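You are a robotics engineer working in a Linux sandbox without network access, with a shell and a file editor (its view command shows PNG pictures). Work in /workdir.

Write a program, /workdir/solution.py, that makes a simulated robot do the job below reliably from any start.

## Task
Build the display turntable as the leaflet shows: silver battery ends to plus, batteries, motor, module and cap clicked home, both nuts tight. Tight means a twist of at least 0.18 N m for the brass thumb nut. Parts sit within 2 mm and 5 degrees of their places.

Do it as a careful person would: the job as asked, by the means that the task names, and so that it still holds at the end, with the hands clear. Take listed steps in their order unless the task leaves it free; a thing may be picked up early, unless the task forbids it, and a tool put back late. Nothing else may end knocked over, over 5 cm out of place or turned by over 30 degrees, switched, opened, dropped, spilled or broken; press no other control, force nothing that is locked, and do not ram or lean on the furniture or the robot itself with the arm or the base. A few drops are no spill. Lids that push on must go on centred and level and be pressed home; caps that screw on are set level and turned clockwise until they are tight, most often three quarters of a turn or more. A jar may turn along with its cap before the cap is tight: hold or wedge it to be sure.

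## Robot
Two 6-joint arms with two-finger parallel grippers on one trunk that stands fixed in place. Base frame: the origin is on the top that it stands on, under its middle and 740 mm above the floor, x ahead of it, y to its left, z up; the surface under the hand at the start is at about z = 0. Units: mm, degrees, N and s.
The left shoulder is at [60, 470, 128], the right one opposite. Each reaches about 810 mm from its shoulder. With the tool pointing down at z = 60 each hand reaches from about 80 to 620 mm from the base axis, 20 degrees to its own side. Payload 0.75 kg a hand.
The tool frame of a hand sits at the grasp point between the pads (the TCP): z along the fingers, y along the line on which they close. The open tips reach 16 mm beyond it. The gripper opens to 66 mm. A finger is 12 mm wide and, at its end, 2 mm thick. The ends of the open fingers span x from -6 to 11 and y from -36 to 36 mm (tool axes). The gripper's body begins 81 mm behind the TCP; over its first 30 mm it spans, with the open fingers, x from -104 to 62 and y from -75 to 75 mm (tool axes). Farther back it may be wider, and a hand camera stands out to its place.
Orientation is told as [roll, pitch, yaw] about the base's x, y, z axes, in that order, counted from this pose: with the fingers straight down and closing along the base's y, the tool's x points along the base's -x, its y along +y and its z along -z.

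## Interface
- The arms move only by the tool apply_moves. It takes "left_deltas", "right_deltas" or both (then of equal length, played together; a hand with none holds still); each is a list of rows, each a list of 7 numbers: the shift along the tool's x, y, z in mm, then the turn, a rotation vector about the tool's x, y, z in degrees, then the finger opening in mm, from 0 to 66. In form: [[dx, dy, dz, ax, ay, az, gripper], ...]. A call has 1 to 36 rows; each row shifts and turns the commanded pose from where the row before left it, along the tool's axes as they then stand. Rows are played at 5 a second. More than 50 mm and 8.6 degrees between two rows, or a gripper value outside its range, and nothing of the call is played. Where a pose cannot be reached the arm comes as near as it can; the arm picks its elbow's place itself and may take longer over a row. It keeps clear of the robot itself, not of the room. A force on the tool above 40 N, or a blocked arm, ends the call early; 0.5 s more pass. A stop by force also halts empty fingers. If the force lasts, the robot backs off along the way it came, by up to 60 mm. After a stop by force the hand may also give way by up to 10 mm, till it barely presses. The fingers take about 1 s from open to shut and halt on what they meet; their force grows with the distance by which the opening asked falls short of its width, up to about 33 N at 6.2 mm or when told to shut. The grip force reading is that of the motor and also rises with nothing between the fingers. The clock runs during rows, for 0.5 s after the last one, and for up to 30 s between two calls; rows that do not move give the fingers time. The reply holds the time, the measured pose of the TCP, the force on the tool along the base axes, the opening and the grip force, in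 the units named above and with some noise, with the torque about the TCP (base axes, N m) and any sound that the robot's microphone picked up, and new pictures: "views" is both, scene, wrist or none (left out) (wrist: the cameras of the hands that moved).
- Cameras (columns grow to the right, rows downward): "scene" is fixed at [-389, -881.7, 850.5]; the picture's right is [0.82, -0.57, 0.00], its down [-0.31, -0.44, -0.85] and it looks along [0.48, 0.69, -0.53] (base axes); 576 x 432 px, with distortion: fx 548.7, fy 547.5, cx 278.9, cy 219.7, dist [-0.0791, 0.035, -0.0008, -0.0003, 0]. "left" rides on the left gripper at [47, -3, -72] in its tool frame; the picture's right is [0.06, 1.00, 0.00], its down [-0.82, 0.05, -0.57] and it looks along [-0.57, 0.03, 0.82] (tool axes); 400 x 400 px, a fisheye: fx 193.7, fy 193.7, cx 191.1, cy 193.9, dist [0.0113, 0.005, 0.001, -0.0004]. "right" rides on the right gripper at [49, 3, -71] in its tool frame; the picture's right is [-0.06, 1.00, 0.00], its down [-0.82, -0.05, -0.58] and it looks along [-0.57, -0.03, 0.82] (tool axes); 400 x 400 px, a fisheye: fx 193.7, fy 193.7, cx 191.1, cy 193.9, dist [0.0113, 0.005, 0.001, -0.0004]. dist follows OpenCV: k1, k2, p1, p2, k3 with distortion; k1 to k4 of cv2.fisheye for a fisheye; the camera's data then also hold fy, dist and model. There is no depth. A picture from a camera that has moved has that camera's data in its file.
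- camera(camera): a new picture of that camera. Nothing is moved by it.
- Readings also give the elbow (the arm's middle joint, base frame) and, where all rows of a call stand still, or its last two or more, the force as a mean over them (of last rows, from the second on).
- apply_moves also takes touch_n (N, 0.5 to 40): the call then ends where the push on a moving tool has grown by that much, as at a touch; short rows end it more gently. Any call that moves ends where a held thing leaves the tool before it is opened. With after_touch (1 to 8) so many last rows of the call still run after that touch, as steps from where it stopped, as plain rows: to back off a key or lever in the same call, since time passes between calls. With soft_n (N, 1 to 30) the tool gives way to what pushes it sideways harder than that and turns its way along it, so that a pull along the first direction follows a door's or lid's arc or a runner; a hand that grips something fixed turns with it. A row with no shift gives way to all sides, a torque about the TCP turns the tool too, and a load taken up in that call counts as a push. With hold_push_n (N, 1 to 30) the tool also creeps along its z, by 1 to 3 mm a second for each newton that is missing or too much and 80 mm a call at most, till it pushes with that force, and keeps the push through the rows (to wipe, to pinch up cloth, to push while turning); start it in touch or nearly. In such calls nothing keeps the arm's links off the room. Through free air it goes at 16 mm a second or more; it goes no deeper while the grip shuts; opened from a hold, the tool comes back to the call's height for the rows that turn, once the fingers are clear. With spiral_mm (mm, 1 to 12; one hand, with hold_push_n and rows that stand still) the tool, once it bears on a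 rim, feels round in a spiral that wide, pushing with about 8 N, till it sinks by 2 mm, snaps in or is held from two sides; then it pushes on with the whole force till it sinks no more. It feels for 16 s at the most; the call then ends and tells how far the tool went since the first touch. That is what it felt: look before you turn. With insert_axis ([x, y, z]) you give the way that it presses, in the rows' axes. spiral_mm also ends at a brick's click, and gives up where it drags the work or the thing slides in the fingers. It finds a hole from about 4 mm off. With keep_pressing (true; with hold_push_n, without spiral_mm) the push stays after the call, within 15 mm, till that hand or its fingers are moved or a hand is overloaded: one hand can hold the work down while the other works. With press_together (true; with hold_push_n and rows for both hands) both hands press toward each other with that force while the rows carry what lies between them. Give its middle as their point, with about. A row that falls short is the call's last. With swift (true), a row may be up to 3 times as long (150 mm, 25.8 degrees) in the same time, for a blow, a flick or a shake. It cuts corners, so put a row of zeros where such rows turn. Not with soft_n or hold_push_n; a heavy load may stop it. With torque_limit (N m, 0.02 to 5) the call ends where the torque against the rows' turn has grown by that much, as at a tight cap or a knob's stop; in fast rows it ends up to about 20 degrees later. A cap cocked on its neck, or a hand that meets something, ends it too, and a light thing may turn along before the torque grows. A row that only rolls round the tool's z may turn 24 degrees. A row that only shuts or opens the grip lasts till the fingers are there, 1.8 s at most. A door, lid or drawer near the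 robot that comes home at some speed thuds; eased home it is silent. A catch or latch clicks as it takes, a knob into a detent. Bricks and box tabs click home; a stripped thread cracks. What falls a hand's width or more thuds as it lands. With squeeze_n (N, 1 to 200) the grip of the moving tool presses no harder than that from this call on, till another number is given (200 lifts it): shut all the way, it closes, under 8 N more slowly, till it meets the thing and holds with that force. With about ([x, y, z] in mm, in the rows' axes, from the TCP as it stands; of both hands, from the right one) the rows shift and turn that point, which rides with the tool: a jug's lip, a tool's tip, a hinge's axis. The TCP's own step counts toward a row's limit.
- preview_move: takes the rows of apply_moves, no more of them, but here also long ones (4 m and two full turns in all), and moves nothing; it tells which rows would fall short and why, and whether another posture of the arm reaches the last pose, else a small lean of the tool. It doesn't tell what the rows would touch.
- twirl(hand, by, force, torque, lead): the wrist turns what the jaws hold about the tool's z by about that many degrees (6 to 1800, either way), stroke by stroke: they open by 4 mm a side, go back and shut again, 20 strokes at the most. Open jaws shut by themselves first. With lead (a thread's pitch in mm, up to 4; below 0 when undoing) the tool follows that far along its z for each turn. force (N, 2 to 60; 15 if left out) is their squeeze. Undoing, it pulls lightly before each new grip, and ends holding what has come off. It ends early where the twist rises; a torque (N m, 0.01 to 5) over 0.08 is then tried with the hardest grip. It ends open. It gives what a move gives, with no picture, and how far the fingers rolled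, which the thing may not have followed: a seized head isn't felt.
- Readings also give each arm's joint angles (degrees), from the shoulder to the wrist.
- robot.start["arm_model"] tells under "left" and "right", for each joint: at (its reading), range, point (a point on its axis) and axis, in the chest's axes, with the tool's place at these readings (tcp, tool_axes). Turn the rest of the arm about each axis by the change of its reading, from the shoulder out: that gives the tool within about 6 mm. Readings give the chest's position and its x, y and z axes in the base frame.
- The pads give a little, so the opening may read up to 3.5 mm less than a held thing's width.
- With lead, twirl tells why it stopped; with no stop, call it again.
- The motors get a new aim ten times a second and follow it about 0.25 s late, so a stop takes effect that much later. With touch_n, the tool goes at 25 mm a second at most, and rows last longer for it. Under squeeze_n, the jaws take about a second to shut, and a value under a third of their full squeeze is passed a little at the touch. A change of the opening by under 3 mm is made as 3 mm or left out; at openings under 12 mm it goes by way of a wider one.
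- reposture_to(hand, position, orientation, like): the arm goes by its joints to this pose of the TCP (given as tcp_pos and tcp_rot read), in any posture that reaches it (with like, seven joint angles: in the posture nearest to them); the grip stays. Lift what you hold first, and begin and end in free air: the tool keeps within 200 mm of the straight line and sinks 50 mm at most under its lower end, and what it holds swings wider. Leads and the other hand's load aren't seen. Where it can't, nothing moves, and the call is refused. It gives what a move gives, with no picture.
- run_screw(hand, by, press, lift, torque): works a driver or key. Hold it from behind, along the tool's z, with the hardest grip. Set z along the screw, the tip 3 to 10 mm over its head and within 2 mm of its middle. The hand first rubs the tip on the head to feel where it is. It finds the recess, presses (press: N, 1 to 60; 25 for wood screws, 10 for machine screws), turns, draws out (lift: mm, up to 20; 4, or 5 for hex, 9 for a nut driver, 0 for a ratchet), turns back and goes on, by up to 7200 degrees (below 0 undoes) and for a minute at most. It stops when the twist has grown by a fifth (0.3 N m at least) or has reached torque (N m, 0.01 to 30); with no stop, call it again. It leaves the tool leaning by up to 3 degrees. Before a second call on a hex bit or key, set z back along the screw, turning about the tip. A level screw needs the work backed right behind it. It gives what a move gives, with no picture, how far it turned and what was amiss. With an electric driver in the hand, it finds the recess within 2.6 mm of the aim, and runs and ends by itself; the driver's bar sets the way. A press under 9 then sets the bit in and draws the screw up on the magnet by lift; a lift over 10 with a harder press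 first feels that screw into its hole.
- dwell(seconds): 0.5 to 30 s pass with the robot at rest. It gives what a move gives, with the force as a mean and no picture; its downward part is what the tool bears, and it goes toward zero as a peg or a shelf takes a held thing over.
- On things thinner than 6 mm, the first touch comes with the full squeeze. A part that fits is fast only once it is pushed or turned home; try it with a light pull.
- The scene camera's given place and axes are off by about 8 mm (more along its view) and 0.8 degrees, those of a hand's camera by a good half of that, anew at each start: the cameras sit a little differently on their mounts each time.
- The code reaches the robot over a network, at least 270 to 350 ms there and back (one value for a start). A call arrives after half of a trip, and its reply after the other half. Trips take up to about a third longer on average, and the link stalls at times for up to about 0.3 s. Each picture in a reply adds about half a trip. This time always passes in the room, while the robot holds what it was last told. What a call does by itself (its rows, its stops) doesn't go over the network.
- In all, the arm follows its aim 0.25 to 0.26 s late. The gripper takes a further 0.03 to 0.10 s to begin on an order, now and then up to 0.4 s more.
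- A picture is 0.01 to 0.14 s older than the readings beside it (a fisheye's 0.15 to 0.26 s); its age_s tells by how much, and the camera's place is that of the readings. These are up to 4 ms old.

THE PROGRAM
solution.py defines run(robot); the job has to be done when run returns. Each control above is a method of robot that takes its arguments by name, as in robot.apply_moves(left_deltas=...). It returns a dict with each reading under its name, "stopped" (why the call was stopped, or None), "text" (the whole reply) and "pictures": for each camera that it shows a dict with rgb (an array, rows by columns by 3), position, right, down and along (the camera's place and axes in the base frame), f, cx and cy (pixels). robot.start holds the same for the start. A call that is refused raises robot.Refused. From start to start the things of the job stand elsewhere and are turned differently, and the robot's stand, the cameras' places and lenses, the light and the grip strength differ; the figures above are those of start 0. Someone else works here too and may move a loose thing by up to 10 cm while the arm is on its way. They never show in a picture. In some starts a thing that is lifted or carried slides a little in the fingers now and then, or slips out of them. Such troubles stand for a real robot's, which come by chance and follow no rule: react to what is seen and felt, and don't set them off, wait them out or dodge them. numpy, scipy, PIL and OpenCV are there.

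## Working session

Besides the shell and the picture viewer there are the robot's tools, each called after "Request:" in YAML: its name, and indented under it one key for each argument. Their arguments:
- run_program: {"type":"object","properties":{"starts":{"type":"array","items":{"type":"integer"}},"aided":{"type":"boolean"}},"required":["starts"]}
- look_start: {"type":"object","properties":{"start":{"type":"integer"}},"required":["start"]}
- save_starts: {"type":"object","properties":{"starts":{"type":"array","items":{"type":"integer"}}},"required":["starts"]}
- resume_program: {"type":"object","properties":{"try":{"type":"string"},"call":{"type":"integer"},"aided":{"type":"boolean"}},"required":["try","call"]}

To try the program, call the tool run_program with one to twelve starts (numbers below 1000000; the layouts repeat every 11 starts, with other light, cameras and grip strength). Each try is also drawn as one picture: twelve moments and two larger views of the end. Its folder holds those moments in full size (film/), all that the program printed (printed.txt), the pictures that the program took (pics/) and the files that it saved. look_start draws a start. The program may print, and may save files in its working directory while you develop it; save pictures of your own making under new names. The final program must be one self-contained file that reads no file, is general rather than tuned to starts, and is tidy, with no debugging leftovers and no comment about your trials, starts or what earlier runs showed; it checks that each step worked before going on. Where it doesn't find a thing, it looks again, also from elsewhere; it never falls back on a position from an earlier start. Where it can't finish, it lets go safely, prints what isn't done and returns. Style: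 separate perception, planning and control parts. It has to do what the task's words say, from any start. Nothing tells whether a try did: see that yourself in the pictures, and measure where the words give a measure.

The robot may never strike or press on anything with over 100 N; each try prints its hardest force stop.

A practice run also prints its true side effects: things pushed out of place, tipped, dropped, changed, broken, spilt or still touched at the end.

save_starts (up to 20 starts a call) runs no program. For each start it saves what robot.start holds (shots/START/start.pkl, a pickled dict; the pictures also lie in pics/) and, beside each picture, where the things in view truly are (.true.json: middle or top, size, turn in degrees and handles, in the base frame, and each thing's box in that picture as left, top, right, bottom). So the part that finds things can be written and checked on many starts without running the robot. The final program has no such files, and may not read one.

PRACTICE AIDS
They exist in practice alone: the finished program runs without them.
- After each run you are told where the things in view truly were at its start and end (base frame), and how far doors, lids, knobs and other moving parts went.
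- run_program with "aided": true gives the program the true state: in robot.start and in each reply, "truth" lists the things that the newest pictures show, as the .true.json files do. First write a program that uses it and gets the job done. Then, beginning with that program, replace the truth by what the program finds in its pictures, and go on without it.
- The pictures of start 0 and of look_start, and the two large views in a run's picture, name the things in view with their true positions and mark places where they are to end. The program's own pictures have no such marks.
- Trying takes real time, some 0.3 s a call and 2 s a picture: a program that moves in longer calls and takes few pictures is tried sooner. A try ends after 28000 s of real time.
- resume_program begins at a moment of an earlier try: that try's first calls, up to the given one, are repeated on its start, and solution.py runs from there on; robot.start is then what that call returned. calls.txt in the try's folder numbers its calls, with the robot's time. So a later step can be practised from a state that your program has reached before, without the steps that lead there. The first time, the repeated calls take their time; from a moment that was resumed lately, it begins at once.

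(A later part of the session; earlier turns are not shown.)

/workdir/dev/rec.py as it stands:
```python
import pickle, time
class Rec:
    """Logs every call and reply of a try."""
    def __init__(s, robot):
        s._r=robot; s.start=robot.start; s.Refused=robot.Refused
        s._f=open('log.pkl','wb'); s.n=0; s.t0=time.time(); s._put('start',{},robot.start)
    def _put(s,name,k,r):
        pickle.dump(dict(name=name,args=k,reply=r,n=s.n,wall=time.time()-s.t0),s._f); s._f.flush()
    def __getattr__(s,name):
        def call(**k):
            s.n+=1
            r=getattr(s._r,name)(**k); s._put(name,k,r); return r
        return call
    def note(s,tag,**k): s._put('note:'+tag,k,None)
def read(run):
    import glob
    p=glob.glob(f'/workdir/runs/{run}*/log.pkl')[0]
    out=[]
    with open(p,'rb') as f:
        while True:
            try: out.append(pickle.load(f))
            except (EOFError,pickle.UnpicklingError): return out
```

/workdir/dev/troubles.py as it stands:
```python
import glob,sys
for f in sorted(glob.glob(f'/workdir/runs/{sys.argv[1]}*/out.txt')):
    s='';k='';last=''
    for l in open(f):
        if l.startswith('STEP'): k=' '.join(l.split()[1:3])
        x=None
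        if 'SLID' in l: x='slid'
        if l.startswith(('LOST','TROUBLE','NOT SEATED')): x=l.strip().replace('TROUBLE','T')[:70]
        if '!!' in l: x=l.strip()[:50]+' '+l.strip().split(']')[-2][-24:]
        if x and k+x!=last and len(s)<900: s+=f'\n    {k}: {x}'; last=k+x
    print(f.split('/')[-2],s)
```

```bash
cd /workdir; cat src/70_builder.py; sed -n 14,58p src/15_chain.py
```

```text
class Handler:
    """Picks parts up, brings them to places and lets them go."""

    # Where to try, from the aim, when a part does not go on; how to turn one with a square hole.
    PECKS = [shift(*step) for step in (0 * X, 0 * X, *(1.5 * circle(6)[[0, 3, 1, 4, 2, 5]]))]
    TWISTS = [spin(angle) for angle in (0, 0, 13, -13, 26, -26, 39, -39)]
    NUDGING, PUSHING = 11.0, 33.0  # N
    MOUTH = 6.3  # mm over its seat: a part that is lower than this is not just standing on a rim

    def __init__(self, crew, scout):
        self.crew, self.scout = crew, scout
        self.origin = None  # where the last part was picked up

    @property
    def workplace(self):
        return self.crew.workplace

    def pick(self, arm, part, grip):
        kind, workplace = part.kind, self.workplace
        workplace.mishaps.append(part.pose @ grip)
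        hover = within_reach(workplace, arm, moved(part.pose @ grip, 45 * way_out(part, grip)))
        opening = widest_opening(workplace, hover, kind.span(grip), (30, 20, 14, 9), part)
        if not track(part, self.crew.travel(arm, hover, opening, look=True)):
            raise Trouble(f"the {kind.name} has moved")
        self._straddle(arm, part, grip)
        before, opening = inverse(arm.hand) @ part.pose, arm.opening
        arm.set_opening(0)
        pictures = [arm.look()]
        log("  closed", arm.width, arm.force)
        if not -3.5 < arm.width - kind.span(grip) < 1.5:
            arm.set_opening(opening)
            raise Trouble(f"the fingers missed the {kind.name}")
        workplace.forget(part)
        arm.load, arm.held, self.origin = kind, squared_up(kind, before), part.pose
        pictures.append(arm.rise(30, look=True))
        arm.check_hold()
        arm.held = find_grasp(kind, arm.held, pictures)
        workplace.mishaps.pop()

    def _straddle(self, arm, part, grip):
        """Brings the open fingers down on both sides of a part."""
        for _ in range(3):
            goal, way = part.pose @ grip, way_out(part, grip)
            opening = widest_opening(self.workplace, goal, part.kind.span(grip), (16, 12, 9), part)
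            arm.go(moved(goal, 22 * way), opening, stride=14)
            arm.approach(goal, PAD, 15, 0, way)
            is_there = track(part, arm.look(), between_fingers=True)
            miss = arm.miss(part.pose @ grip, PAD) @ arm.hand[:3, :3]
            log("  miss", miss, arm.force)
            if is_there and (abs(miss) < (1.8, 3.5, 2.5)).all():
                return
            arm.rise(22, way=way)
            if not is_there:
                raise Trouble(f"the {part.kind.name} has moved")
        raise Trouble(f"the fingers do not get down to the {part.kind.name}")

    @staticmethod
    def has_slid(arm, picture):
        """Looks at the load, and once more if it seems to have slid; notes how it sits now."""
        arm.check_hold()
        if find_slide(arm.load, arm.held, [picture]) is None:
            return False
        held = find_slide(arm.load, arm.held, [picture, arm.rise(15, look=True)])
        if held is not None:
            log("  SLID", gap(arm.held, held))
            arm.held = held
        return held is not None

    def bring(self, arm, targets, height):
        """Takes the load to some height over one of these poses; returns that one, and a picture."""
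        for _ in range(3):
            hands = [target @ inverse(arm.held) for target in targets]
            goal = easiest(self.workplace, arm, hands, arm.span + 4, slack=2.0)[1]
            if goal is None:
                raise Trouble(f"the {arm.load.name} cannot be put there as it is held")
            target = goal @ arm.held
            picture = self.crew.travel(arm, within_reach(self.workplace, arm, moved(goal, height * Z)), look=True)
            if not self.has_slid(arm, picture):
                break
        return target, picture

    def put_down(self, arm, targets):
        """Sets the load down on the bench at one of these poses."""
        target, _ = self.bring(arm, targets, 26)
        arm.approach(target @ inverse(arm.held), arm.held[:3, 3], 18, 4)
        self.let_down(arm)

    def let_down(self, arm):
        """Lowers the load where it is till something bears it, and lets it go."""
        skin = carry(arm.hand @ arm.held, arm.load.shape.skin)
        drop = (skin[:, 2] - self.workplace.floor(skin)).min()
        arm.heard = ""
        arm.descend(moved(arm.hand, -drop * Z), arm.held[:3, 3], -6, steering=0, stride=2)
        part = Part(arm.load, arm.hand @ arm.held)
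        self.release(arm)
        self.workplace.note([part])

    def release(self, arm):
        opening = widest_opening(self.workplace, arm.hand, arm.span, (16, 12, 9, 6))
        arm.load = None
        arm.relax()
        arm.set_opening(opening)
        arm.rise(30)

    def insert(self, arm, seat, standing_off=0.0):
        """Puts the load into its seat on the chassis, or on it if it stands off by so much."""
        kind, workplace = arm.load, self.workplace
        hover = kind.guide + kind.overhang + 24
        for peck in self.TWISTS if kind is PLATTER else self.PECKS:
            target, picture = self.bring(arm, turns_of(workplace.chassis @ seat @ peck, kind.symmetry), hover)
            tried = inverse(workplace.chassis) @ target
            self.scout.sight_seat(arm, seat, picture)
            target, is_in = workplace.chassis @ tried, False
            with suppress(Stopped):
                is_in = self._line_up(arm, target, hover - 8) and self._enter(arm, target, standing_off)
            if is_in or arm.has_lost_load():
                return self.release(arm)
            arm.rise(max(hover - (arm.hand @ arm.held - target)[2, 3], 2))
        raise Misfit(f"the {kind.name} does not go into its place")

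    @staticmethod
    def _line_up(arm, target, height):
        """Brings the load down to just over what it goes on; tells whether it is in line there."""
        goal, point, guide = target @ inverse(arm.held), arm.held[:3, 3], arm.load.guide
        for _ in range(3):
            arm.approach(goal, point, height, guide + 1.5)
            log("  at", -arm.miss(goal, point))
            if length(arm.miss(goal, point)[:2]) < 1.1:
                return True
            arm.rise(height - guide + 3)
        return False

    def _enter(self, arm, target, standing_off):
        """Lets the load down, and pushes it if it has to click; tells whether it went on."""
        kind, goal, point = arm.load, target @ inverse(arm.held), arm.held[:3, 3]
        height = arm.descend(goal, point, -3.5 if kind.clicks else standing_off - 3, steering=0, stride=2)
        log("  down", height, arm.heard)
        if arm.has_lost_load():
            return False
        if not kind.clicks:
            return height < max(standing_off + 0.9, 4.5)
        with suppress(Stopped):
            if height < kind.guide + 1 and arm.push(goal, point, self.NUDGING, self.MOUTH) <= self.MOUTH:
                arm.push(goal, point, self.PUSHING)
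        return "snap" in arm.heard or -arm.miss(goal, point)[2] < 1.5

    def press_home(self, arm, kind, seat):
        """Presses a part that stands in its seat with the shut fingertips; tells whether it is home."""
        crown = self.workplace.chassis @ seat @ shift(*kind.crown)
        hands = [turned @ spin(90) @ pitch(lean) @ pose(POINTING_DOWN) @ shift(*-Fingers.TIP)
                 for turned in turns_of(crown, 2 if kind.length else 24) for lean in LEANS[:5]]
        goal = easiest(self.workplace, arm, hands, 0, slack=2.0)[1]
        if goal is None:
            raise Trouble(f"the {kind.name} cannot be pressed")
        self.crew.travel(arm, within_reach(self.workplace, arm, moved(goal, (kind.guide + 24) * Z)), 0)
        with suppress(Stopped):
            arm.approach(goal, Fingers.TIP, kind.guide + 16, -3)
            arm.push(goal, Fingers.TIP, self.PUSHING)
        height = -arm.miss(goal, Fingers.TIP)[2]
        arm.relax()
        arm.rise(25)
        return "snap" in arm.heard or height < 1.5


class NutDriver:
    """Turns a thumb nut down its stud with the wrist, and tight."""

    STROKE = 300.0       # degrees
    SINKS = 0.8          # mm a stroke
    START = 6.0          # mm over the plate, where the thread takes the nut
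    TIGHT = 0.31         # N m as read; a third of it is the wrist's own friction
    AMPLE = 0.36
    GRIP = np.array([0.0, 0.0, Fingers.TIP_Z + NUT.tips])  # the nut's underside, from the tool

    def __init__(self, crew, scout, seat):
        self.crew, self.scout, self.seat = crew, scout, seat
        self.arm = crew.nearest(self.foot)

    @property
    def foot(self):
        return carry(self.crew.workplace.chassis, self.seat[:3, 3])

    def drive(self):
        self.run_down(np.clip(self.height(), 0.3, self.START))
        twist = self.tighten()
        if self.height() > 2.5 or twist < self.TIGHT:
            raise Trouble("the nut is not tight")
        return True

    def height(self):
        """How far the nut stands over the plate."""
        error = self.scout.seat_error(self.arm, NUT, self.seat, play=self.START)
        if error is None:
            raise Trouble("the nut is not to be seen on its stud")
        return error[2]

    def hand_at(self, height, roll):
        return aimed(self.arm, self.foot + height * Z, self.GRIP, roll)

    def come_down(self, height, roll):
        arm, goal = self.arm, self.hand_at(height, roll)
        hover = within_reach(self.crew.workplace, arm, moved(goal, 26 * Z))
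        self.crew.travel(arm, hover, NUT.width + 14)
        arm.approach(goal, self.GRIP, 16, 1)

    def grip(self, height):
        arm = self.arm
        for _ in range(3):
            goal = self.hand_at(height, roll_of(arm, arm.hand))
            if length(arm.miss(goal, self.GRIP)) > 1.2:
                arm.align(goal, self.GRIP)
        log("  grip", -arm.miss(goal, self.GRIP))
        arm.set_opening(0)
        if not -3.5 < arm.width - NUT.width < 1.5:
            self.let_go()
            raise Trouble("the fingers missed the nut")
        arm.bear_down(arm.hand, self.GRIP, 3)

    def let_go(self):
        self.arm.relax(NUT.width + 9)

    def run_down(self, height):
        """Turns the nut till it meets resistance."""
        arm = self.arm
        self.come_down(height, self.STROKE / 2)
        for _ in range(12):
            self.grip(height)
            try:
                arm.roll(self.STROKE, rate=23 if height > 2 else 12, torque_limit=0.08)
            except Stopped:
                log("  snug", height, carry(arm.hand, self.GRIP) - self.foot, arm.joints[5], arm.torque[2], arm.width)
                self.let_go()
                return arm.rise(20)
            log("  stroke", height, carry(arm.hand, self.GRIP) - self.foot, arm.joints[5], arm.torque[2], arm.width)
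            self.let_go()
            height = max(height - self.SINKS, 0.3)
            arm.roll(-self.STROKE)
        arm.rise(20)
        raise Trouble("the nut does not run down its thread")

    def tighten(self):
        """Short twists, since the hand rolls off a nut that no longer turns; returns the hardest."""
        arm, hardest = self.arm, 0.0
        self.come_down(0.3, 30)
        for _ in range(4):
            self.grip(0.3)
            for _ in range(3):
                arm.roll(5, rate=3, still=0)
                log("  twist", arm.torque[2], (arm.aim - arm.joints) @ arm.chain.clockwise, carry(arm.hand, self.GRIP) - self.foot, arm.width)
                hardest = max(hardest, arm.torque[2])
            self.let_go()
            if hardest > self.AMPLE:
                break
        arm.rise(20)
        return hardest


class Builder:
    """Works through the leaflet, step by step."""

    def __init__(self, robot):
        self.crew = Crew(robot)
        self.scout = Scout(self.crew)
        self.handler = Handler(self.crew, self.scout)
        self.steps = list(LEAFLET)

    @property
    def workplace(self):
        return self.crew.workplace

    def build(self):
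        self.scout.get_bearings()
        self.scout.survey()
        while self.steps:
            self.install(*self.steps[0])
            self.steps.pop(0)

    def install(self, kind, seat):
        if kind is PLATTER:
            seat = seat @ self.persist(self.scout.shaft_turn, 3)
        seat = self.persist(lambda: self.deliver(kind, seat), 12)
        if kind is NUT:
            self.persist(NutDriver(self.crew, self.scout, seat).drive, 3)
        self.workplace.add_built(Part(kind, self.workplace.chassis @ seat))

    def persist(self, action, attempts):
        """Repeats an action till it returns a result."""
        last = None
        for _ in range(attempts):
            try:
                result = action()
                if result is not None:
                    return result
            except Trouble as trouble:
                print(f"Trying again: {trouble}.")
                log("TROUBLE", trouble)
                last = trouble
                self.empty_hands()
                if isinstance(trouble, Misfit):
                    self.scout.find_chassis_again()
        raise last or Trouble("a part does not get nearer to its seat")

    def deliver(self, kind, seat):
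        """Takes a part toward its seat; once it is there, returns the pose it has on the chassis."""
        arm, part = self.choose(kind, seat)
        part = self.scout.inspect(arm, part)
        targets = turns_of(self.workplace.chassis @ seat, kind.symmetry)
        way = plan_delivery(self.workplace, arm, self.crew.arms, part, targets)
        log("PLAN", kind.name, arm.side, way.cost, way.grip is not None and (angle_between(way.grip[:3, 2], -Z) // 1, kind.span(way.grip)), way.stopovers and (way.stopovers[0][:3, 3], tilt_of(way.stopovers[0])))
        if way.grip is None:
            raise Trouble(f"no way to grip the {kind.name} is free")
        self.handler.pick(arm, part, way.grip)
        if way.stopovers:
            return self.handler.put_down(arm, way.stopovers)
        play = NutDriver.START if kind is NUT else 0.0
        self.handler.insert(arm, seat, play)
        return self.confirm(arm, kind, seat, play)

    def confirm(self, arm, kind, seat, play):
        """Looks whether a part is in its seat, and presses it home if it has not clicked.

        Returns its pose on the chassis.
        """
        has_clicked = kind.clicks and "snap" in arm.heard
        is_home = has_clicked or not kind.clicks
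        for _ in range(3):
            with suppress(Trouble):
                error = self.scout.seat_error(arm, kind, seat, play)
                if error is not None and not is_home:
                    is_home = self.handler.press_home(arm, kind, seat)
                elif error is not None and (kind.clicks or kind.tolerates(error)):
                    return seat @ levelled(nudge(error)) if kind.is_large else seat
        log("NOT SEATED?")
        if has_clicked:
            print(f"The {kind.name} has clicked, though the pictures do not confirm that it is in its seat.")
            return seat
        self.scout.look_around(kind, carry(self.workplace.chassis, seat[:3, 3]))
        raise Trouble(f"the {kind.name} has not stayed in its seat")

    def choose(self, kind, seat):
        """The arm and the part that suit a step best."""
        for _ in range(2):
            if not self.workplace.candidates(kind):
                self.scout.hunt(kind)
        pairs = [(arm, part) for part in self.workplace.candidates(kind) for arm in self.crew.arms]
        if not pairs:
            raise Trouble(f"no {kind.name} is to be seen")
        targets = turns_of(self.workplace.chassis @ seat, kind.symmetry)

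        def cost(pair):
            arm, part = pair
            direct = plan_carry(self.workplace, arm, part, targets, 2 * RELAY_COST).cost
            return min(direct, RELAY_COST + 1 + length(part.position - arm.chain.shoulder) / 200)

        return min(pairs, key=cost)

    def empty_hands(self):
        """After a trouble: puts down a part that is still held, and looks where a lost one fell."""
        for arm in self.crew.arms:
            spots = free_spots(self.workplace, Part(arm.load, arm.hand), [arm])[:3] if arm.load else []
            for targets in [*(turns_of(spot, 24) for spot in spots), [self.handler.origin]]:
                if arm.load and not arm.has_lost_load():
                    with suppress(Trouble):
                        self.handler.put_down(arm, targets)
            if arm.has_lost_load():
                kind, below = arm.load, (arm.hand @ arm.held)[:3, 3] * (X + Y)
                log("LOST", arm.load.name, arm.hand[:3, 3], carry(inverse(self.workplace.chassis), below))
                arm.load = None
                self.scout.look_around(kind, below + BOARD_TOP * Z)
            elif arm.load:
                self.handler.let_down(arm)

    def withdraw(self):
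        with suppress(Trouble):
            self.empty_hands()
        for arm in self.crew.arms:
            with suppress(Trouble):
                self.crew.park(arm)


def run(robot):
    builder = Builder(robot)
    try:
        builder.build()
    except (Trouble, robot.Refused) as trouble:
        print(f"Stopped: {trouble}.")
        print("Not done:", ", ".join(kind.name for kind, _ in builder.steps))
    if builder.workplace:
        builder.withdraw()
        self.points = np.array(model["point"], float)[JOINTS] + chest
        self.axes = unit(np.array(model["axis"], float)[JOINTS])
        self.tool = pose(Rotation.from_matrix(np.array(model["tool_axes"]).T).as_matrix(),
                         np.array(model["tcp"]) + chest)
        self.base = np.eye(4)
        self.clockwise = np.eye(6)[5] * np.sign(self.axes[5] @ self.tool[:3, 2])
        self.wrist = carry(inverse(self.tool), self.points[4])
        self.span = length(self.points[2] - self.shoulder) + length(self.points[4] - self.points[2])

    @property
    def shoulder(self):
        return self.points[1]

    def relocate(self, change):
        """Corrects where the arm stands."""
        self.base, self.tool = change @ self.base, change @ self.tool
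        self.points, self.axes = carry(change, self.points), self.axes @ change[:3, :3].T

    def links(self, joints):
        """The joints' axes and points, and the tool's pose."""
        rotation, offset = np.eye(3), np.zeros(3)
        axes, points = np.empty((6, 3)), np.empty((6, 3))
        for k in range(6):
            axes[k], points[k] = rotation @ self.axes[k], rotation @ self.points[k] + offset
            rotation = rotation @ turn(self.axes[k] * (joints[k] - self.rest[k]))
            offset = points[k] - rotation @ self.points[k]
        return axes, points, pose(rotation, offset) @ self.tool

    def forward(self, joints):
        return self.links(joints)[2]

    def jacobian(self, joints, point=(0, 0, 0)):
        """Shift of a point of the tool, and the tool's turn, per degree of each joint."""
        axes, points, tool = self.links(joints)
        return np.vstack([np.cross(axes, carry(tool, point) - points).T * RAD, axes.T]), tool

    def elbow_corners(self, joints):
        """The outer corners of the bent upper arm."""
        axes, points, _ = self.links(joints)
        upward = turn(axes[1] * -12.2) @ unit(points[2] - points[1])
        return points[1] + 317 * upward + np.outer((70, -70), axes[1])

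    def stretch(self, frame):
        """The share of its full length that the arm needs for that pose."""
        return length(carry(frame, self.wrist) - self.shoulder) / self.span
```

```bash
cd /workdir; python3 dev/troubles.py 039 | cut -c1-200 | head -80; cat dev/m_full.py; cat dev/s.sh dev/brief.sh; ls runs | tail -15
```

```text
039_start44 
    1 battery: T the fingers missed the battery
    9 nut: !! 703 ['stopped in row 7 (left hand): the torque   [250.47 187.27  91.64
    10 nut: !! 827 ['stopped in row 9 (left hand): the torque   [366.06  31.29  90.55
    13 ball: T the fingers missed the ball
    15 cap: T the cap has moved
039_start45 
    7 red: T the red gear does not go into its place
    7 red: slid
    8 top: T the top plate has moved
    8 top: T the top plate is not where it was seen
    9 nut: !! 751 ['stopped in row 8 (left hand): the torque   [298.87 190.83  92.57
    10 nut: !! 869 ['stopped in row 7 (left hand): the torque   [415.2   35.76  92.15
039_start46 
    3 motor: !! 262 ['stopped in row 16 (left hand): the held t  [322.76  14.43 149.74
    3 motor: T the left arm stopped: stopped in row 16 (left hand): the held thing 
    3 motor: LOST motor [322.76  14.43 149.74] [-34.54   6.68   0.26]
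    3 motor: T the motor is not where it was seen
    3 motor: T no motor is to be seen
    3 motor: T the motor is not where it was seen
    3 motor: T no motor is to be seen
    3 motor: T the motor is not where it was seen
    3 motor: T no motor is to be seen
    3 motor: T the motor is not where it was seen
    3 motor: T no motor is to be seen
039_start47 
    4 white: T the white gear is not where it was seen
    9 nut: !! 1027 ['stopped in row 10 (left hand): the torqu  [256.47  36.88  91.66
    10 nut: !! 1152 ['stopped in row 8 (right hand): the torqu [ 370.61 -121.54   93.2 
039_start48 
    9 nut: !! 583 ['stopped in row 8 (left hand): the torque   [265.77 144.2   92.49
    10 nut: T the fingers missed the nut
    10 nut: !! 732 ['stopped in row 12 (right hand): the torqu  [374.7  -18.77  91.35
039_start49 
    9 nut: !! 881 ['stopped in row 9 (left hand): the torque   [301.95  81.25  91.61
    10 nut: !! 1046 ['stopped in row 9 (right hand): the torqu  [414.42 -78.64  90.18
039_start50 
    9 nut: !! 907 ['stopped in row 9 (left hand): the torque   [269.82  43.84  92.35
    10 nut: !! 1111 ['stopped in row 10 (right hand): the torq [ 387.97 -113.18   90.5 
039_start51 
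    9 nut: !! 609 ['stopped in row 9 (left hand): the torque   [299.97 185.66  92.51
    10 nut: !! 734 ['stopped in row 12 (left hand): the torque  [414.62  28.52  94.78
039_start52 
    3 motor: T the motor is not where it was seen
    8 top: !! 692 ['stopped in row 6 (left hand): the held th  [487.44 442.3   58.69
    8 top: T the left arm stopped: stopped in row 6 (left hand): the held thing l
    8 top: LOST top plate [487.44 442.3   58.69] [130.65 330.65  -0.16]
    9 nut: !! 834 ['stopped in row 8 (left hand): the torque   [298.28 188.78  92.55
    10 nut: !! 949 ['stopped in row 13 (left hand): the torque  [413.76  33.44  91.6 
039_start53 
    9 nut: !! 628 ['stopped in row 10 (left hand): the torque  [318.38 198.39  92.82
    10 nut: !! 749 ['stopped in row 9 (left hand): the torque   [437.68  45.79  92.86
039_start54 
    2 module: T the module is not where it was seen
    9 nut: !! 550 ['stopped in row 10 (left hand): the torque  [252.03  37.26  91.53
    10 nut: !! 673 ['stopped in row 8 (right hand): the torque [ 369.18 -120.17   91.97
039_start55 
    9 nut: !! 736 ['stopped in row 9 (left hand): the torque   [250.13 187.61  93.13
    10 nut: !! 779 ['stopped in row 7 (left hand): the held th  [178.37 187.6   58.56
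    10 nut: T the left arm stopped: stopped in row 7 (left hand): the held thing l
    10 nut: LOST nut [178.37 187.6   58.56] [-129.99   78.3    -0.47]
    10 nut: !! 876 ['stopped in row 26 (left hand): the torque  [367.03  31.67  88.41
    10 nut: T the nut is not tight
    10 nut: !! 937 ['stopped in row 6 (left hand): the torque   [364.95  30.76  92.53
    14 platter: !! 1132 ['stopped in row 5 (left hand): the held t  [234.69 -73.98 142.6 
    14 platter: T the left arm stopped: stopped in row 5 (left hand): the held thing l
    14 platter: LOST platter [234.69 -73.98 142.6 ] [ -73.39 -183.91   -0.04]
    15 cap: slid
from rec import Rec
import pickle, json, glob, time, traceback
WORDS={'battery':BATTERY,'module':MODULE,'motor':MOTOR,'white':WHITE,'yellow':YELLOW,'blue':BLUE,'red d':RED,'top plate':PLATE,'nut':NUT,'ball':BALL,'platter':PLATTER,'cap':CAP}
class Pk(pickle.Pickler):
    def persistent_id(s,o):
        if isinstance(o,Kind): return ('kind',o.name)
        if isinstance(o,Rec): return ('robot',)
        if isinstance(o,type) and o.__name__ in globals() and globals()[o.__name__] is o and o is not Rec and o.__module__==Kind.__module__: return ('class',o.__name__)
    def reducer_override(s,o):
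        if type(o).__module__==Kind.__module__ and not isinstance(o,type) and hasattr(o,'__dict__'):
            d={k:v for k,v in o.__dict__.items() if k not in('_slopes','clear','staggers')}|({'_slopes':{}} if isinstance(o,Picture) else {})
            return object.__new__,(type(o),),d
        return NotImplemented
def load(robot,run,tag):
    class U(pickle.Unpickler):
        def persistent_load(s,i): return robot if i[0]=='robot' else globals()[i[1]] if i[0]=='class' else [k for k in WORDS.values() if k.name==i[1]][0]
    return U(open(glob.glob(f'/workdir/runs/{run}*/state_{tag}.pkl')[0],'rb')).load()
_install=Builder.install; _run=run; T0=time.time()
WP=[None]
def install(self,kind,seat):
    WP[0]=self
    robot=self.crew.arms[0].robot; i=len(LEAFLET)-len(self.steps)
    with open(f'state_{i}.pkl','wb') as f: Pk(f).dump(self)
    log('STEP',i,kind.name,'call',robot.n,'sim',max(a.reply['time_s'] for a in self.crew.arms),'wall',time.time()-T0,'cpu',time.process_time())
    _install(self,kind,seat)
Builder.install=install
CAP_S=3800; CAP_T=9; TR=[0]; _eh=Builder.empty_hands
def eh(self): TR[0]+=1; _eh(self)
Builder.empty_hands=eh
_take=Arm._take; KNOWN=('stops so far','time_s','left_','right_','chest','left joints','right joints','pictures','truth')
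def take(self,reply):
    _take(self,reply)
    if reply['time_s']>CAP_S or TR[0]>CAP_T: raise RuntimeError('DEV CAP')
    x=[l for l in reply['text'].splitlines() if not l.startswith(KNOWN)]
    if x and x!=['heard: snap'] and self.robot.n: log('  !!',self.robot.n,x,self.hand[:3,3],self.width)
Arm._take=take
def report(arm,tag):
    k=arm.load; arm.robot.note('inhand',kind=k.name,side=arm.side,grasp=arm.held,held=arm.held); TT=arm.reply.get('truth') or []
    T=[t for t in TT if any(w in t['name'] and v is k for w,v in WORDS.items()) and abs(t['centre'][2]-arm.hand[2,3])<28 and length(np.subtract(t['centre'],arm.hand[:3,3]))<50]
    C=[t for t in TT if 'chassis' in t['name']]; e=''
    if T and C:
        w=WP[0].workplace; est=carry(inverse(w.chassis)@arm.hand@arm.held,(0,0,k.height/2)); tr=turn(Z*(-90-C[0]['yaw']))@(np.array(T[0]['centre'])-(*C[0]['centre'][:2],0))
        xa=unit((inverse(w.chassis)@arm.hand)[:3,0]*(X+Y)); d=est-tr
        if length(tr[:2])<110: e=f'ERR {arm.side} {k.name}| {d[0]:.2f} {d[1]:.2f} {d[2]:.2f} {d@xa:.2f} {d@np.cross(xa,Z):.2f}'
    log('    pic',arm.robot.n,'held',arm.held[:3,3],'tilt',tilt_of(arm.hand@arm.held),'w',arm.width,[(t['centre'],t['tilt']) for t in T],e)
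_slid=Handler.has_slid
def has_slid(arm,picture):
    res=_slid(arm,picture); report(arm,'hover'); return res
Handler.has_slid=staticmethod(has_slid)
RESUME=None; UNTIL=16
def run(robot):
    robot=Rec(robot)
    try:
        if RESUME:
            b=load(robot,*RESUME); b.scout.staggers=itertools.cycle((1.0,-1.0,0.5,0.0))
            for a in b.crew.arms: a._take(robot.start); a._forget_aim(); a.opening=float(np.clip(a.width,0,66))
            while len(b.steps)>16-UNTIL: b.install(*b.steps[0]); b.steps.pop(0)
            b.withdraw()
        else: _run(robot)
    except Exception: log(traceback.format_exc()); print(traceback.format_exc()[-150:])
    import resource; log('END',robot.n,time.time()-T0,'cpu',time.process_time(),'MB',resource.getrusage(0).ru_maxrss//1000)
#!/bin/bash
# summary of a run's out.txt: s.sh 032_start17 [from step]
f=$(ls -d /workdir/runs/$1*)/out.txt
awk -v s="${2:-0}" '/^STEP/{on=($2>=s)} on' $f | grep "STEP\|PLAN\|TROUBLE\|LOST\|SEATED\|SLID\|seated\|!!\|pushed\|down\|blocked\|snug\|stroke\|twist\|square\|tight\|no view\|END\|Error" | sed 's/np.float64//g' | cut -c1-${3:-130}
#!/bin/bash
# brief.sh RUN FROMSTEP TOSTEP [keep]: log with only the last glides of each descent
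awk -v a=$2 -v b=$3 '/^STEP/{on=($2>=a && $2<=b)} on' $(ls -d /workdir/runs/$1*)/out.txt | sed 's/np.float64//g' | awk -v K=${4:-2} '/glide/{n++; buf[n]=$0; next} {if(n){for(i=n-K+1;i<=n;i++) if(i>0) print buf[i]}; n=0; print}' | cut -c1-${5:-170}
038_start41
038_start42
038_start43
039_start44
039_start45
039_start46
039_start47
039_start48
039_start49
039_start50
039_start51
039_start52
039_start53
039_start54
039_start55
```

```bash
cd /workdir; dev/brief.sh 039_start45 7 7 1 190 | grep -v "chassis\|inhand" | head -70
```

```text
STEP 7 red gear call 365 sim 831.60 wall 463.29 cpu 48.10
  inspect right [('red gear', [382.3, -253.9, 11.0], 0, (0.62))]
PLAN red gear right 5.00 (0.0, 14) (array([175., -30.,   0.]), 0.0)
  track [-0.39 -0.06  0.16 -0.29 -0.1  -0.  ] 0.58 0.58 163
     glide [-0.04 -0.19 -0.22] [-0.03 -0.11  0.05] [ 1.  -0.6  2.8] 0 
  track [-0.42 -0.35 -0.22  0.49 -0.17  0.  ] 0.50 0.50 135
  miss [ 0.39 -0.02 -0.2 ] [0.34 0.26 2.95]
  closed 12.80 [-1.09 -0.45  4.5 ]
    pic 383 held [ 1.58 -0.32 30.82] tilt 1.15 w 12.80 [([182.0, -28.0, 63.0], 1)] 
     glide [ 0.33  0.76 -0.02] [ 0.09 -0.01  0.13] [-0.7 -0.2  6.2] 0.29 
  inspect left [('red gear', [175.5, -26.4, -3.4], 0, (0.62))]
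PLAN red gear left 0.00 (0.0, 14) None
  track [ 0.04 -0.38 -0.61 -0.23  0.11  0.  ] 0.58 0.58 164
     glide [-0.36  0.44 -0.78] [-0.05  0.08 -0.07] [ 1.1 -2.7  2.1] 0 
  track [ 0.72 -0.48 -0.91 -0.51 -0.75  0.  ] 0.57 0.57 134
  miss [-1.18  0.64 -0.15] [ 0.32 -2.1   2.29]
  closed 12.80 [ 0.84 -3.52  4.28]
    pic 414 held [-1.33 -0.19 30.38] tilt 0.22 w 12.80 [([362.0, 109.0, 125.0], 1)] 
     glide [-0.23  0.54 17.78] [-0.01  0.03 -0.08] [ 0.9 -2.1  2.6] 0 
  at [-0.23  0.54 17.78]
     glide [-0.12  0.38 12.76] [-0.09 -0.03 -0.11] [ 2.5 -3.2  9.6] 0.69 
  down 12.76 
    pic 427 held [-1.33 -0.19 30.38] tilt 0.14 w 12.80 [([361.0, 113.0, 127.0], 1)] 
     glide [-0.17  0.11 17.42] [-0.16  0.04 -0.1 ] [ 0.8 -1.4  2.7] 0 
  at [-0.17  0.11 17.42]
     glide [-0.49  0.18 12.91] [-0.16  0.04 -0.12] [ 0.8 -1.3  7.2] 0.30 
  down 12.91 
    pic 440 held [-1.33 -0.19 30.38] tilt 0.11 w 12.80 [([361.0, 112.0, 127.0], 1)] 
     glide [-0.18  0.2  16.86] [-0.23 -0.03  0.12] [ 0.6 -1.5  2.6] 0 
  at [-0.18  0.2  16.86]
     glide [-0.36  0.44 12.94] [-0.31 -0.1   0.2 ] [ 1.  -2.1  8.4] 0.60 
  down 12.94 
    pic 453 held [-1.33 -0.19 30.38] tilt 0.20 w 12.80 [([362.0, 114.0, 127.0], 1)] 
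     glide [ 0.05  0.38 16.6 ] [ 0.05 -0.2  -0.13] [ 0.2 -0.3  2.6] 0 
  at [ 0.05  0.38 16.6 ]
     glide [ 0.46  0.22 12.79] [-0.03 -0.26 -0.15] [ 2.4 -2.2  8.8] 0.69 
  down 12.79 
    pic 466 held [-1.33 -0.19 30.38] tilt 0.21 w 12.80 [([361.0, 113.0, 128.0], 1)] 
     glide [-0.38  0.4  17.67] [-0.24 -0.31  0.03] [ 0.6 -1.8  2.8] 0 
  at [-0.38  0.4  17.67]
     glide [ 0.24 -0.16 12.35] [-0.32 -0.38  0.1 ] [ 1.7 -2.6 10.6] 0.69 
  down 12.35 
    pic 480 held [-1.33 -0.19 30.38] tilt 0.31 w 12.80 [([362.0, 114.0, 129.0], 1)] 
     glide [ 0.02  0.4  17.4 ] [-0.09 -0.19 -0.16] [ 0.9 -0.5  2.8] 0 
  at [ 0.02  0.4  17.4 ]
     glide [ 0.03  0.43 12.49] [-0.17 -0.25 -0.19] [ 1.6 -1.9  9.9] 0.80 
  down 12.49 
    pic 494 held [-1.33 -0.19 30.38] tilt 0.09 w 12.80 [([360.0, 113.0, 127.0], 1)] 
     glide [ 0.23  0.36 17.74] [-0.23 -0.18  0.01] [ 1.1 -0.5  2.5] 0 
  at [ 0.23  0.36 17.74]
     glide [ 0.23  0.39 12.62] [-0.31 -0.24 -0.02] [ 1.9 -1.6  7.5] 0.29 
  down 12.62 
    pic 507 held [-1.33 -0.19 30.38] tilt 0.49 w 12.80 [([362.0, 113.0, 132.0], 1)] 
     glide [ 0.45  0.16 17.26] [-0.09 -0.04  0.03] [ 1.  -1.4  2.7] 0 
  at [ 0.45  0.16 17.26]
     glide [ 0.02  0.83 12.65] [-0.09 -0.04  0.01] [ 2.  -2.6  6.9] 0.70 
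  down 12.65 
TROUBLE the red gear does not go into its place
    pic 520 held [-1.33 -0.19 30.38] tilt 1.39 w 12.80 [([181.0, -32.0, 71.0], 1)] 
     glide [ 0.14 -0.42 -5.48] [-0.    0.01  0.06] [-0.2 -2.7  3.2] 0 
  inspect left [('red gear', [174.6, -27.1, 0.2], 8, (0.5))]
  strays [([174.0, -27.0, -1.0], 8, (0.56)), ([174.0, -27.0, -1.0], 8, (0.56)), ([174.0, -27.0, -1.0], 8, (0.56))]
PLAN red gear left 0.28 (0.0, 14) None
  track [-1.15 -0.41 -0.3   0.48 -1.27  0.  ] 0.44 0.44 161
     glide [ 0.06 -0.13  0.56] [-0.08  0.05  0.12] [-0.7 -2.2  2.9] 0 
  track [ 0.88  0.46 -0.08  0.16 -0.49  0.  ] 0.30 0.30 137
  miss [-0.07 -0.89  0.23] [-0.52 -1.65  2.84]
  closed 13.10 [ 0.4  -4.94  5.47]
  SLID [-0.12 -0.1  -5.87  0.02 -0.02 -0.01]
    pic 554 held [ 3.29  1.39 37.6 ] tilt 0.24 w 12.80 [([363.0, 109.0, 138.0], 6)] 
```

```bash
cd /workdir; dev/brief.sh 039_start48 10 10 1 190 | head -70
```

```text
STEP 10 nut call 610 sim 1239.40 wall 700.93 cpu 49.24
  inspect right [('nut', [199.5, -2.4, 11.3], 0, (0.77)), ('ball', [173.0, 102.4, 9.7], 0, (0.37))]
PLAN nut right 0.72 (7.0, 26) None
  track [-0.48  0.47  0.06  0.02 -0.19  0.  ] 0.73 0.73 98
     glide [-0.25 -0.78 -0.07] [ 0.04 -0.22  0.03] [ 0.5 -0.4  2.9] 0 
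  track [-0.75 -0.2  -0.21  0.15 -0.12 -0.  ] 0.67 0.67 98
  miss [-0.16  0.83 -0.25] [ 0.01 -0.49  2.6 ]
  closed 25.00 [-0.62 -0.6   3.92]
  inhand [-0.05  0.01 -0.28 -0.85  0.85 -0.  ] 0.71 0.71
    pic 627 held [ 1.87  0.28 20.86] tilt 0.62 w 25.00 [([369.0, -18.0, 119.0], 1)] ERR right nut| 0.33 0.59 -1.95 -0.67 0.01
  chassis [ 0.18 -0.09 -0.34  0.05 -0.03 -0.22] 0.74 144
  post [0.47 0.24 0.  ] 0.56 97
     glide [-0.15 -0.59 11.82] [ 0.   -0.27 -0.13] [1.4 2.3 3.6] 0 
  at [-0.15 -0.59 11.82]
     glide [-0.41  0.33  5.62] [ 0.18 -0.37 -0.09] [2.2 3.8 9.6] 0.70 
  down 5.62 
  chassis [ 0.7  -0.06 -0.15 -0.07  0.03  0.13] 0.72 380
  seated [-0.05  0.61  5.33 -0.61  1.77 -0.  ] 0.71 1.00 195
  chassis [ 0.26 -0.14  0.06 -0.04  0.05  0.14] 0.73 416
  seated [-0.31  0.81  6.24  0.17  0.54 -0.  ] 0.73 1.00 195
     glide [-0.22  0.17  1.48] [ 0.39 -0.6   0.11] [ 6.3 10.2  1.3] 0.13 
  grip [-0.11  0.39 -0.12]
  stroke 6.00 [-0.31 -0.62  3.63] 151.08 0.10 24.30
  grip [-1.4  -0.56 -2.37]
  stroke 5.20 [-0.43 -0.2   1.75] 150.66 0.13 24.30
  grip [-1.7   1.41 -0.92]
  stroke 4.40 [-0.51  0.06  1.74] 150.16 0.12 24.30
  grip [-2.17  0.14 -6.89]
  stroke 3.60 [-2.85 -5.9  -4.36] 150.01 0.11 24.30
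  grip [-0.75  1.   -1.51]
TROUBLE the fingers missed the nut
  chassis [ 4.12 -3.25 -0.04 -0.01  0.   -3.25] 0.64 526
  seated [-0.5   0.81  2.49  4.05 -0.39  0.01] 0.71 1.00 192
     glide [-0.52  0.14 -0.93] [ 0.4  -0.37  0.07] [3.6 4.7 1.9] 0 
  grip [-0.52  0.14 -0.93]
  stroke 2.49 [-0.82  0.48  0.4 ] 151.28 0.11 24.30
  grip [-1.23 -0.05 -2.6 ]
  stroke 1.69 [-1.1  -0.28 -2.17] 151.17 0.17 24.30
  grip [-1.06  1.09 -3.2 ]
  stroke 0.89 [-0.89  0.31 -3.76] 150.72 0.10 24.30
  grip [-1.23  0.94 -0.38]
  !! 732 ['stopped in row 12 (right hand): the torque grew by the amount asked; the commanded pose is now the measured one'] [374.7  -18.77  91.35] 24.30
  snug 0.30 [-0.92  0.11 -0.96] -28.40 -0.27 24.30
     glide [-0.43 -0.03  1.36] [ 0.18 -0.04  0.27] [2.1 3.7 2.2] 0 
  grip [ 0.16 -0.13 -0.7 ]
  twist 0.34 1.07 [-1.11 -0.36 -1.61] 24.30
  twist 0.40 1.19 [-1.13 -0.48 -1.71] 24.30
  twist 0.37 1.20 [-1.25 -0.82 -1.71] 24.30
  chassis [ 0.18  0.04 -0.21 -0.06  0.04 -0.62] 0.73 452
  seated [ 1.4   1.19 -0.84  1.94 -3.62  0.01] 0.72 1.00 190
```

```bash
cd /workdir; cat dev/dbg.py | head -70; grep -h "^  grip" runs/03[89]_*/out.txt | tr -d '[]' | awk '{z=$4; n++; if(z<-2)a++; if(z<-3)b++; if(z<-4)c++; if(z>2)d++; r=sqrt($2*$2+$3*$3); if(r>2)e++} END{print n,a,b,c,d,e}'; for f in runs/03[89]_*; do echo -n "$f: "; grep -h "^  grip" $f/out.txt | tr -d '[]' | awk '{printf "%.0f ", $4}'; echo; done
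```

```text
"""helpers for full runs: R=Run('029_start14'); R.pic(n) -> Picture of call n; R.w(step)"""
from tools import *
import glob,pickle,lib
KINDS={k.name:k for k,_ in LEAFLET}
class U(pickle.Unpickler):
    def persistent_load(s,i): return None if i[0]=='robot' else getattr(lib,i[1]) if i[0]=='class' else KINDS[i[1]]
class Run:
    def __init__(s,run,lo=0,hi=10**9):
        s.dir=glob.glob(f'/workdir/runs/{run}*')[0]; s.log={}; s.notes=[]
        with open(s.dir+'/log.pkl','rb') as f:
            while True:
                try: e=pickle.load(f)
                except (EOFError,pickle.UnpicklingError): break
                if e["name"].startswith("note"): s.notes.append(e)
                elif lo<=e["n"]<=hi and e["reply"]: s.log[e["n"]]=e
                if e['n']>hi: break
        s.b=s.state(min(int(p.split('_')[-1][:-4]) for p in glob.glob(s.dir+'/state_*.pkl')))
        s.arms={a.side:a for a in s.b.crew.arms}
    def state(s,i): return U(open(f'{s.dir}/state_{i}.pkl','rb')).load()
    def w(s,i): return s.state(i).crew.workplace
    def pic(s,n):
        r=s.log[n]['reply']; side=[k for k in r['pictures'] if k in s.arms][0]; a=s.arms[side]; a._take(r); p=a.picture(); p.side=side; p.n=n; p.truth=r.get('truth'); return p
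    def pics(s,lo=0,hi=10**9): return [s.pic(n) for n,e in s.log.items() if lo<=n<=hi and n and e['reply'].get('pictures')]
    def hand(s,n,side): a=s.arms[side]; a._take(s.log[n]['reply']); return a.hand
439 28 12 2 5 13
runs/038_start33: 1 0 0 1 1 0 -0 -1 1 -0 1 -0 0 1 1 -0 -2 -3 1 -0 
runs/038_start34: 1 0 -0 0 0 0 1 1 -0 -0 0 -1 -0 -0 1 1 -0 0 2 
runs/038_start35: 1 0 -1 -1 -0 1 0 0 0 -1 -2 -3 -2 -0 -2 -2 1 1 
runs/038_start36: 0 0 0 0 1 1 -1 -1 1 
runs/038_start37: 1 1 -0 0 1 1 -0 -1 1 1 -3 -3 -2 -0 -3 -2 -1 -3 -2 
runs/038_start38: 0 0 0 0 1 -1 -1 -0 1 1 1 1 -1 -1 0 -1 -0 0 0 
runs/038_start39: 1 -0 -0 -1 -0 -0 0 0 1 -0 0 0 -0 -1 -0 -0 -1 -0 1 
runs/038_start40: 1 1 -1 -0 0 0 0 0 1 1 1 1 3 0 1 -1 0 2 
runs/038_start41: 0 1 0 0 1 1 0 -1 1 0 -0 0 1 2 1 -1 -0 1 
runs/038_start42: -0 -0 -0 0 -0 0 -0 0 1 0 1 0 0 3 1 -1 -1 -2 0 
runs/038_start43: 1 -0 -0 -0 0 0 -0 -1 1 1 1 -1 -1 -3 -1 -1 -3 -2 -3 -4 -1 -1 0 -1 -2 -3 -1 -1 -1 -0 0 -2 -1 -2 -1 -2 -2 -5 -1 -1 -1 -2 -2 -1 -0 -0 -1 
runs/039_start44: 1 1 1 1 1 0 -1 -1 0 -0 -1 -1 -1 -0 -1 1 -4 -0 -1 
runs/039_start45: -1 -0 -0 -0 -0 0 -0 -0 0 0 0 1 0 0 -0 -1 0 -0 
runs/039_start46: 
runs/039_start47: -0 -0 -0 0 0 -0 0 -1 1 -0 0 -1 -0 -0 0 -0 0 0 
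runs/039_start48: -0 -0 0 0 -1 -0 -0 -0 1 -0 -0 -2 -1 -7 -2 -1 -3 -3 -0 -1 
runs/039_start49: -0 -0 0 0 1 0 1 -1 1 -2 -2 -2 0 -1 -3 -2 -2 -1 
runs/039_start50: 1 0 0 1 0 -0 0 0 0 -1 -1 -0 1 -0 -0 -1 2 -1 0 -1 
runs/039_start51: -0 -0 0 0 0 1 0 0 1 1 0 1 1 3 1 1 2 2 
runs/039_start52: 1 0 0 0 -0 -0 0 -0 0 1 1 -1 -0 0 0 0 -0 -0 
runs/039_start53: -0 -0 -0 -0 0 0 -0 0 1 0 -1 1 -0 1 -0 0 -1 1 -1 
runs/039_start54: 1 0 -1 -0 -1 -0 0 -0 1 0 -0 -2 -0 -2 -1 -1 -1 -1 1 0 
runs/039_start55: 1 1 1 1 1 1 1 0 1 0 0 0 0 -2 -0 -2 -3 -1 -1 0 -0 1 -1 -1 -1 -3 
```

```bash
cd /workdir; python3 - <<'E'
import re,glob,numpy as np,collections
D=collections.defaultdict(list)
for f in sorted(glob.glob('runs/03[89]_*/out.txt')):
    kind=None;last=None
    for l in open(f):
        l=l.replace('np.float64','')
        if l.startswith('STEP'): kind=' '.join(l.split()[2:l.split().index('call')])
        if l.startswith('  inspect'):
            last=eval(l.split(None,2)[2])
        if l.startswith('PLAN') and last:
            c=[p for p in last if p[0]==kind and p[2]<3]
            if len(c)==1:
                z=c[0][1][2]; D[kind,'mat' if z>5 else 'wood'].append(z-(10 if z>5 else 0))
for k,v in sorted(D.items()): print(k,len(v),np.round(np.percentile(v,[0,10,50,90,100]),1))
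E
```

```text
('ball', 'mat') 36 [-1.3 -0.5  0.5  1.8  2.2]
('ball', 'wood') 11 [-0.7  0.3  1.1  1.5  2.3]
('battery', 'mat') 30 [-2.2 -1.8 -1.3 -0.4  0.4]
('battery', 'wood') 15 [-1.9 -1.4 -0.9  0.1  0.1]
('blue gear', 'mat') 20 [-1.8 -1.6 -0.8 -0.2  0.1]
('blue gear', 'wood') 6 [-1.9 -1.9 -0.4  3.6  3.8]
('cap', 'mat') 20 [-3.4 -2.3 -1.7  0.8  1.6]
('cap', 'wood') 11 [-4.4 -4.1 -1.7 -1.2 -0.8]
('module', 'mat') 10 [-3.  -2.4 -1.7 -0.9 -0.9]
('module', 'wood') 3 [-1.3 -1.3 -1.1 -0.2  0. ]
('motor', 'mat') 23 [-4.  -2.6 -1.2 -0.   0.6]
('nut', 'mat') 39 [-3.8 -1.7 -0.8  0.2  1.3]
('nut', 'wood') 5 [-4.8 -4.2 -1.2  0.1  0.4]
('platter', 'mat') 22 [-3.  -1.6 -0.5  0.   0.3]
('platter', 'wood') 6 [-3.4 -3.2  0.6  1.7  1.8]
('red gear', 'mat') 21 [-1.1 -0.3  0.2  1.   1.8]
('red gear', 'wood') 8 [-3.5 -3.4 -0.6  0.1  0.5]
('top plate', 'mat') 25 [-1.1 -0.8  0.5  2.6  2.7]
('white gear', 'mat') 18 [-1.4 -0.7  0.5  1.   1.2]
('yellow gear', 'mat') 18 [-2.9 -1.2  0.1  0.6  0.6]
```

```bash
cd /workdir; cat > dev/zerr.py <<'E'
import re,glob,sys,numpy as np,collections
D=collections.defaultdict(list)
for f in sorted(g for r in sys.argv[1:] for g in glob.glob(f'/workdir/runs/{r}_*/out.txt')):
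    kind=None;last=None;z=None
    for l in open(f):
        l=l.replace('np.float64','')
        if l.startswith('STEP'): kind=' '.join(l.split()[2:l.split().index('call')])
        if l.startswith('  inspect'): last=eval(l.split(None,2)[2]); side=l.split()[1]
        if l.startswith('PLAN') and last:
            c=[p for p in last if p[0]==kind and p[2]<3]; z=None; err=None
            if len(c)>=1 and (len(c)==1 or kind in 'x'):
                z=c[0][1][2]; z-=(10 if z>5 else 0); z0=z; pos=c[0][1]
        if l.startswith('  track') and z is not None: z+=float(l.split('[')[1].split()[2])
        if 'SLID' in l or 'TROUBLE' in l: z=None
        if 'ERR' in l and z is not None and err is None: err=[float(x) for x in l.split('|')[1].split()]
        if l.startswith('  down') and z is not None:
            D[kind].append((z0,z,float(l.split()[1]),*(err[2:4] if err else (np.nan,np.nan)),np.hypot(pos[0]-60,pos[1]-(470 if side=='left' else -470)))); z=None
for k,v in sorted(D.items()):
    v=np.array(v); m=np.median(v[:,2]); ok=abs(v[:,2]-m)<6; e=~np.isnan(v[:,3])
    s=f'{k:12s} n {len(v)} z0 {v[:,0].mean():.1f}±{v[:,0].std():.1f} z {v[:,1].mean():.1f}±{v[:,1].std():.1f} down {m:.1f}±{v[ok,2].std():.1f} slope {np.polyfit(v[ok,1],v[ok,2],1)[0]:.2f} rest {(v[ok,2]-v[ok,1]).std():.1f} out {(~ok).sum()}'
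    if e.sum()>4: s+=f' | n {e.sum()} errz {v[e,3].mean():.1f}±{v[e,3].std():.1f} slope {np.polyfit(v[e,1],v[e,3],1)[0]:.2f} rest {(v[e,3]-v[e,1]).mean():.1f}±{(v[e,3]-v[e,1]).std():.1f} errx {v[e,4].mean():.1f}±{v[e,4].std():.1f} slope {np.polyfit(v[e,1],v[e,4],1)[0]:.2f}'
    print(s)
E
python3 dev/zerr.py 036 038 039
```

```text
ball         n 62 z0 0.5±1.0 z 0.5±1.0 down 2.2±1.0 slope 0.28 rest 1.2 out 0 | n 45 errz -1.0±1.4 slope 1.02 rest -1.6±0.9 errx -0.1±1.8 slope 0.74
battery      n 54 z0 -1.1±0.6 z -1.0±0.5 down 4.0±1.2 slope 0.59 rest 1.2 out 0 | n 30 errz -1.4±0.3 slope 0.16 rest -0.5±0.5 errx -0.1±0.9 slope -0.15
blue gear    n 32 z0 -0.5±1.5 z -0.3±1.5 down -1.2±0.6 slope -0.11 rest 1.9 out 6 | n 19 errz -1.3±0.6 slope -0.04 rest -0.8±1.4 errx -0.2±0.7 slope -0.15
cap          n 19 z0 -2.2±1.2 z -2.2±1.3 down 5.8±1.4 slope -0.30 rest 2.1 out 0 | n 12 errz -2.1±1.1 slope -0.41 rest 0.1±1.5 errx -0.8±0.9 slope -0.12
module       n 19 z0 -1.6±0.9 z -1.5±0.9 down 4.7±0.6 slope 0.12 rest 1.0 out 0 | n 10 errz -1.1±0.4 slope 0.05 rest 0.4±0.7 errx -0.0±0.6 slope 0.80
motor        n 31 z0 -1.3±1.0 z -1.2±1.0 down 5.1±1.2 slope 0.78 rest 1.0 out 0 | n 17 errz -1.4±0.9 slope 0.71 rest 0.0±0.6 errx -0.5±0.9 slope 0.66
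nut          n 48 z0 -0.9±1.0 z -1.0±1.0 down 5.4±1.3 slope 0.22 rest 1.5 out 1 | n 32 errz -1.9±0.8 slope 0.49 rest -1.1±0.8 errx -0.5±0.7 slope -0.13
platter      n 37 z0 -0.4±1.4 z -0.3±1.5 down 0.8±0.6 slope 0.09 rest 1.5 out 12 | n 26 errz -0.3±0.4 slope 0.07 rest -0.1±1.5 errx -0.2±0.4 slope -0.06
red gear     n 29 z0 -0.3±1.3 z -0.5±1.6 down -0.1±1.2 slope 0.43 rest 1.3 out 7 | n 19 errz -0.8±1.1 slope 0.68 rest -0.7±1.0 errx 0.2±1.2 slope 1.00
top plate    n 28 z0 0.4±1.1 z 0.1±0.9 down 0.1±0.3 slope -0.08 rest 1.0 out 1 | n 17 errz -0.1±0.3 slope 0.09 rest 0.0±0.7 errx 0.2±0.4 slope 0.28
white gear   n 26 z0 0.4±0.8 z -0.1±0.7 down -0.7±0.6 slope 0.13 rest 0.8 out 7 | n 19 errz -1.1±0.5 slope 0.21 rest -0.9±0.8 errx -0.1±0.5 slope 0.40
yellow gear  n 26 z0 -0.1±1.0 z -0.4±1.2 down -0.9±0.6 slope 0.23 rest 1.1 out 2 | n 18 errz -0.8±0.7 slope 0.20 rest -0.5±1.1 errx 0.3±0.3 slope 0.06
```

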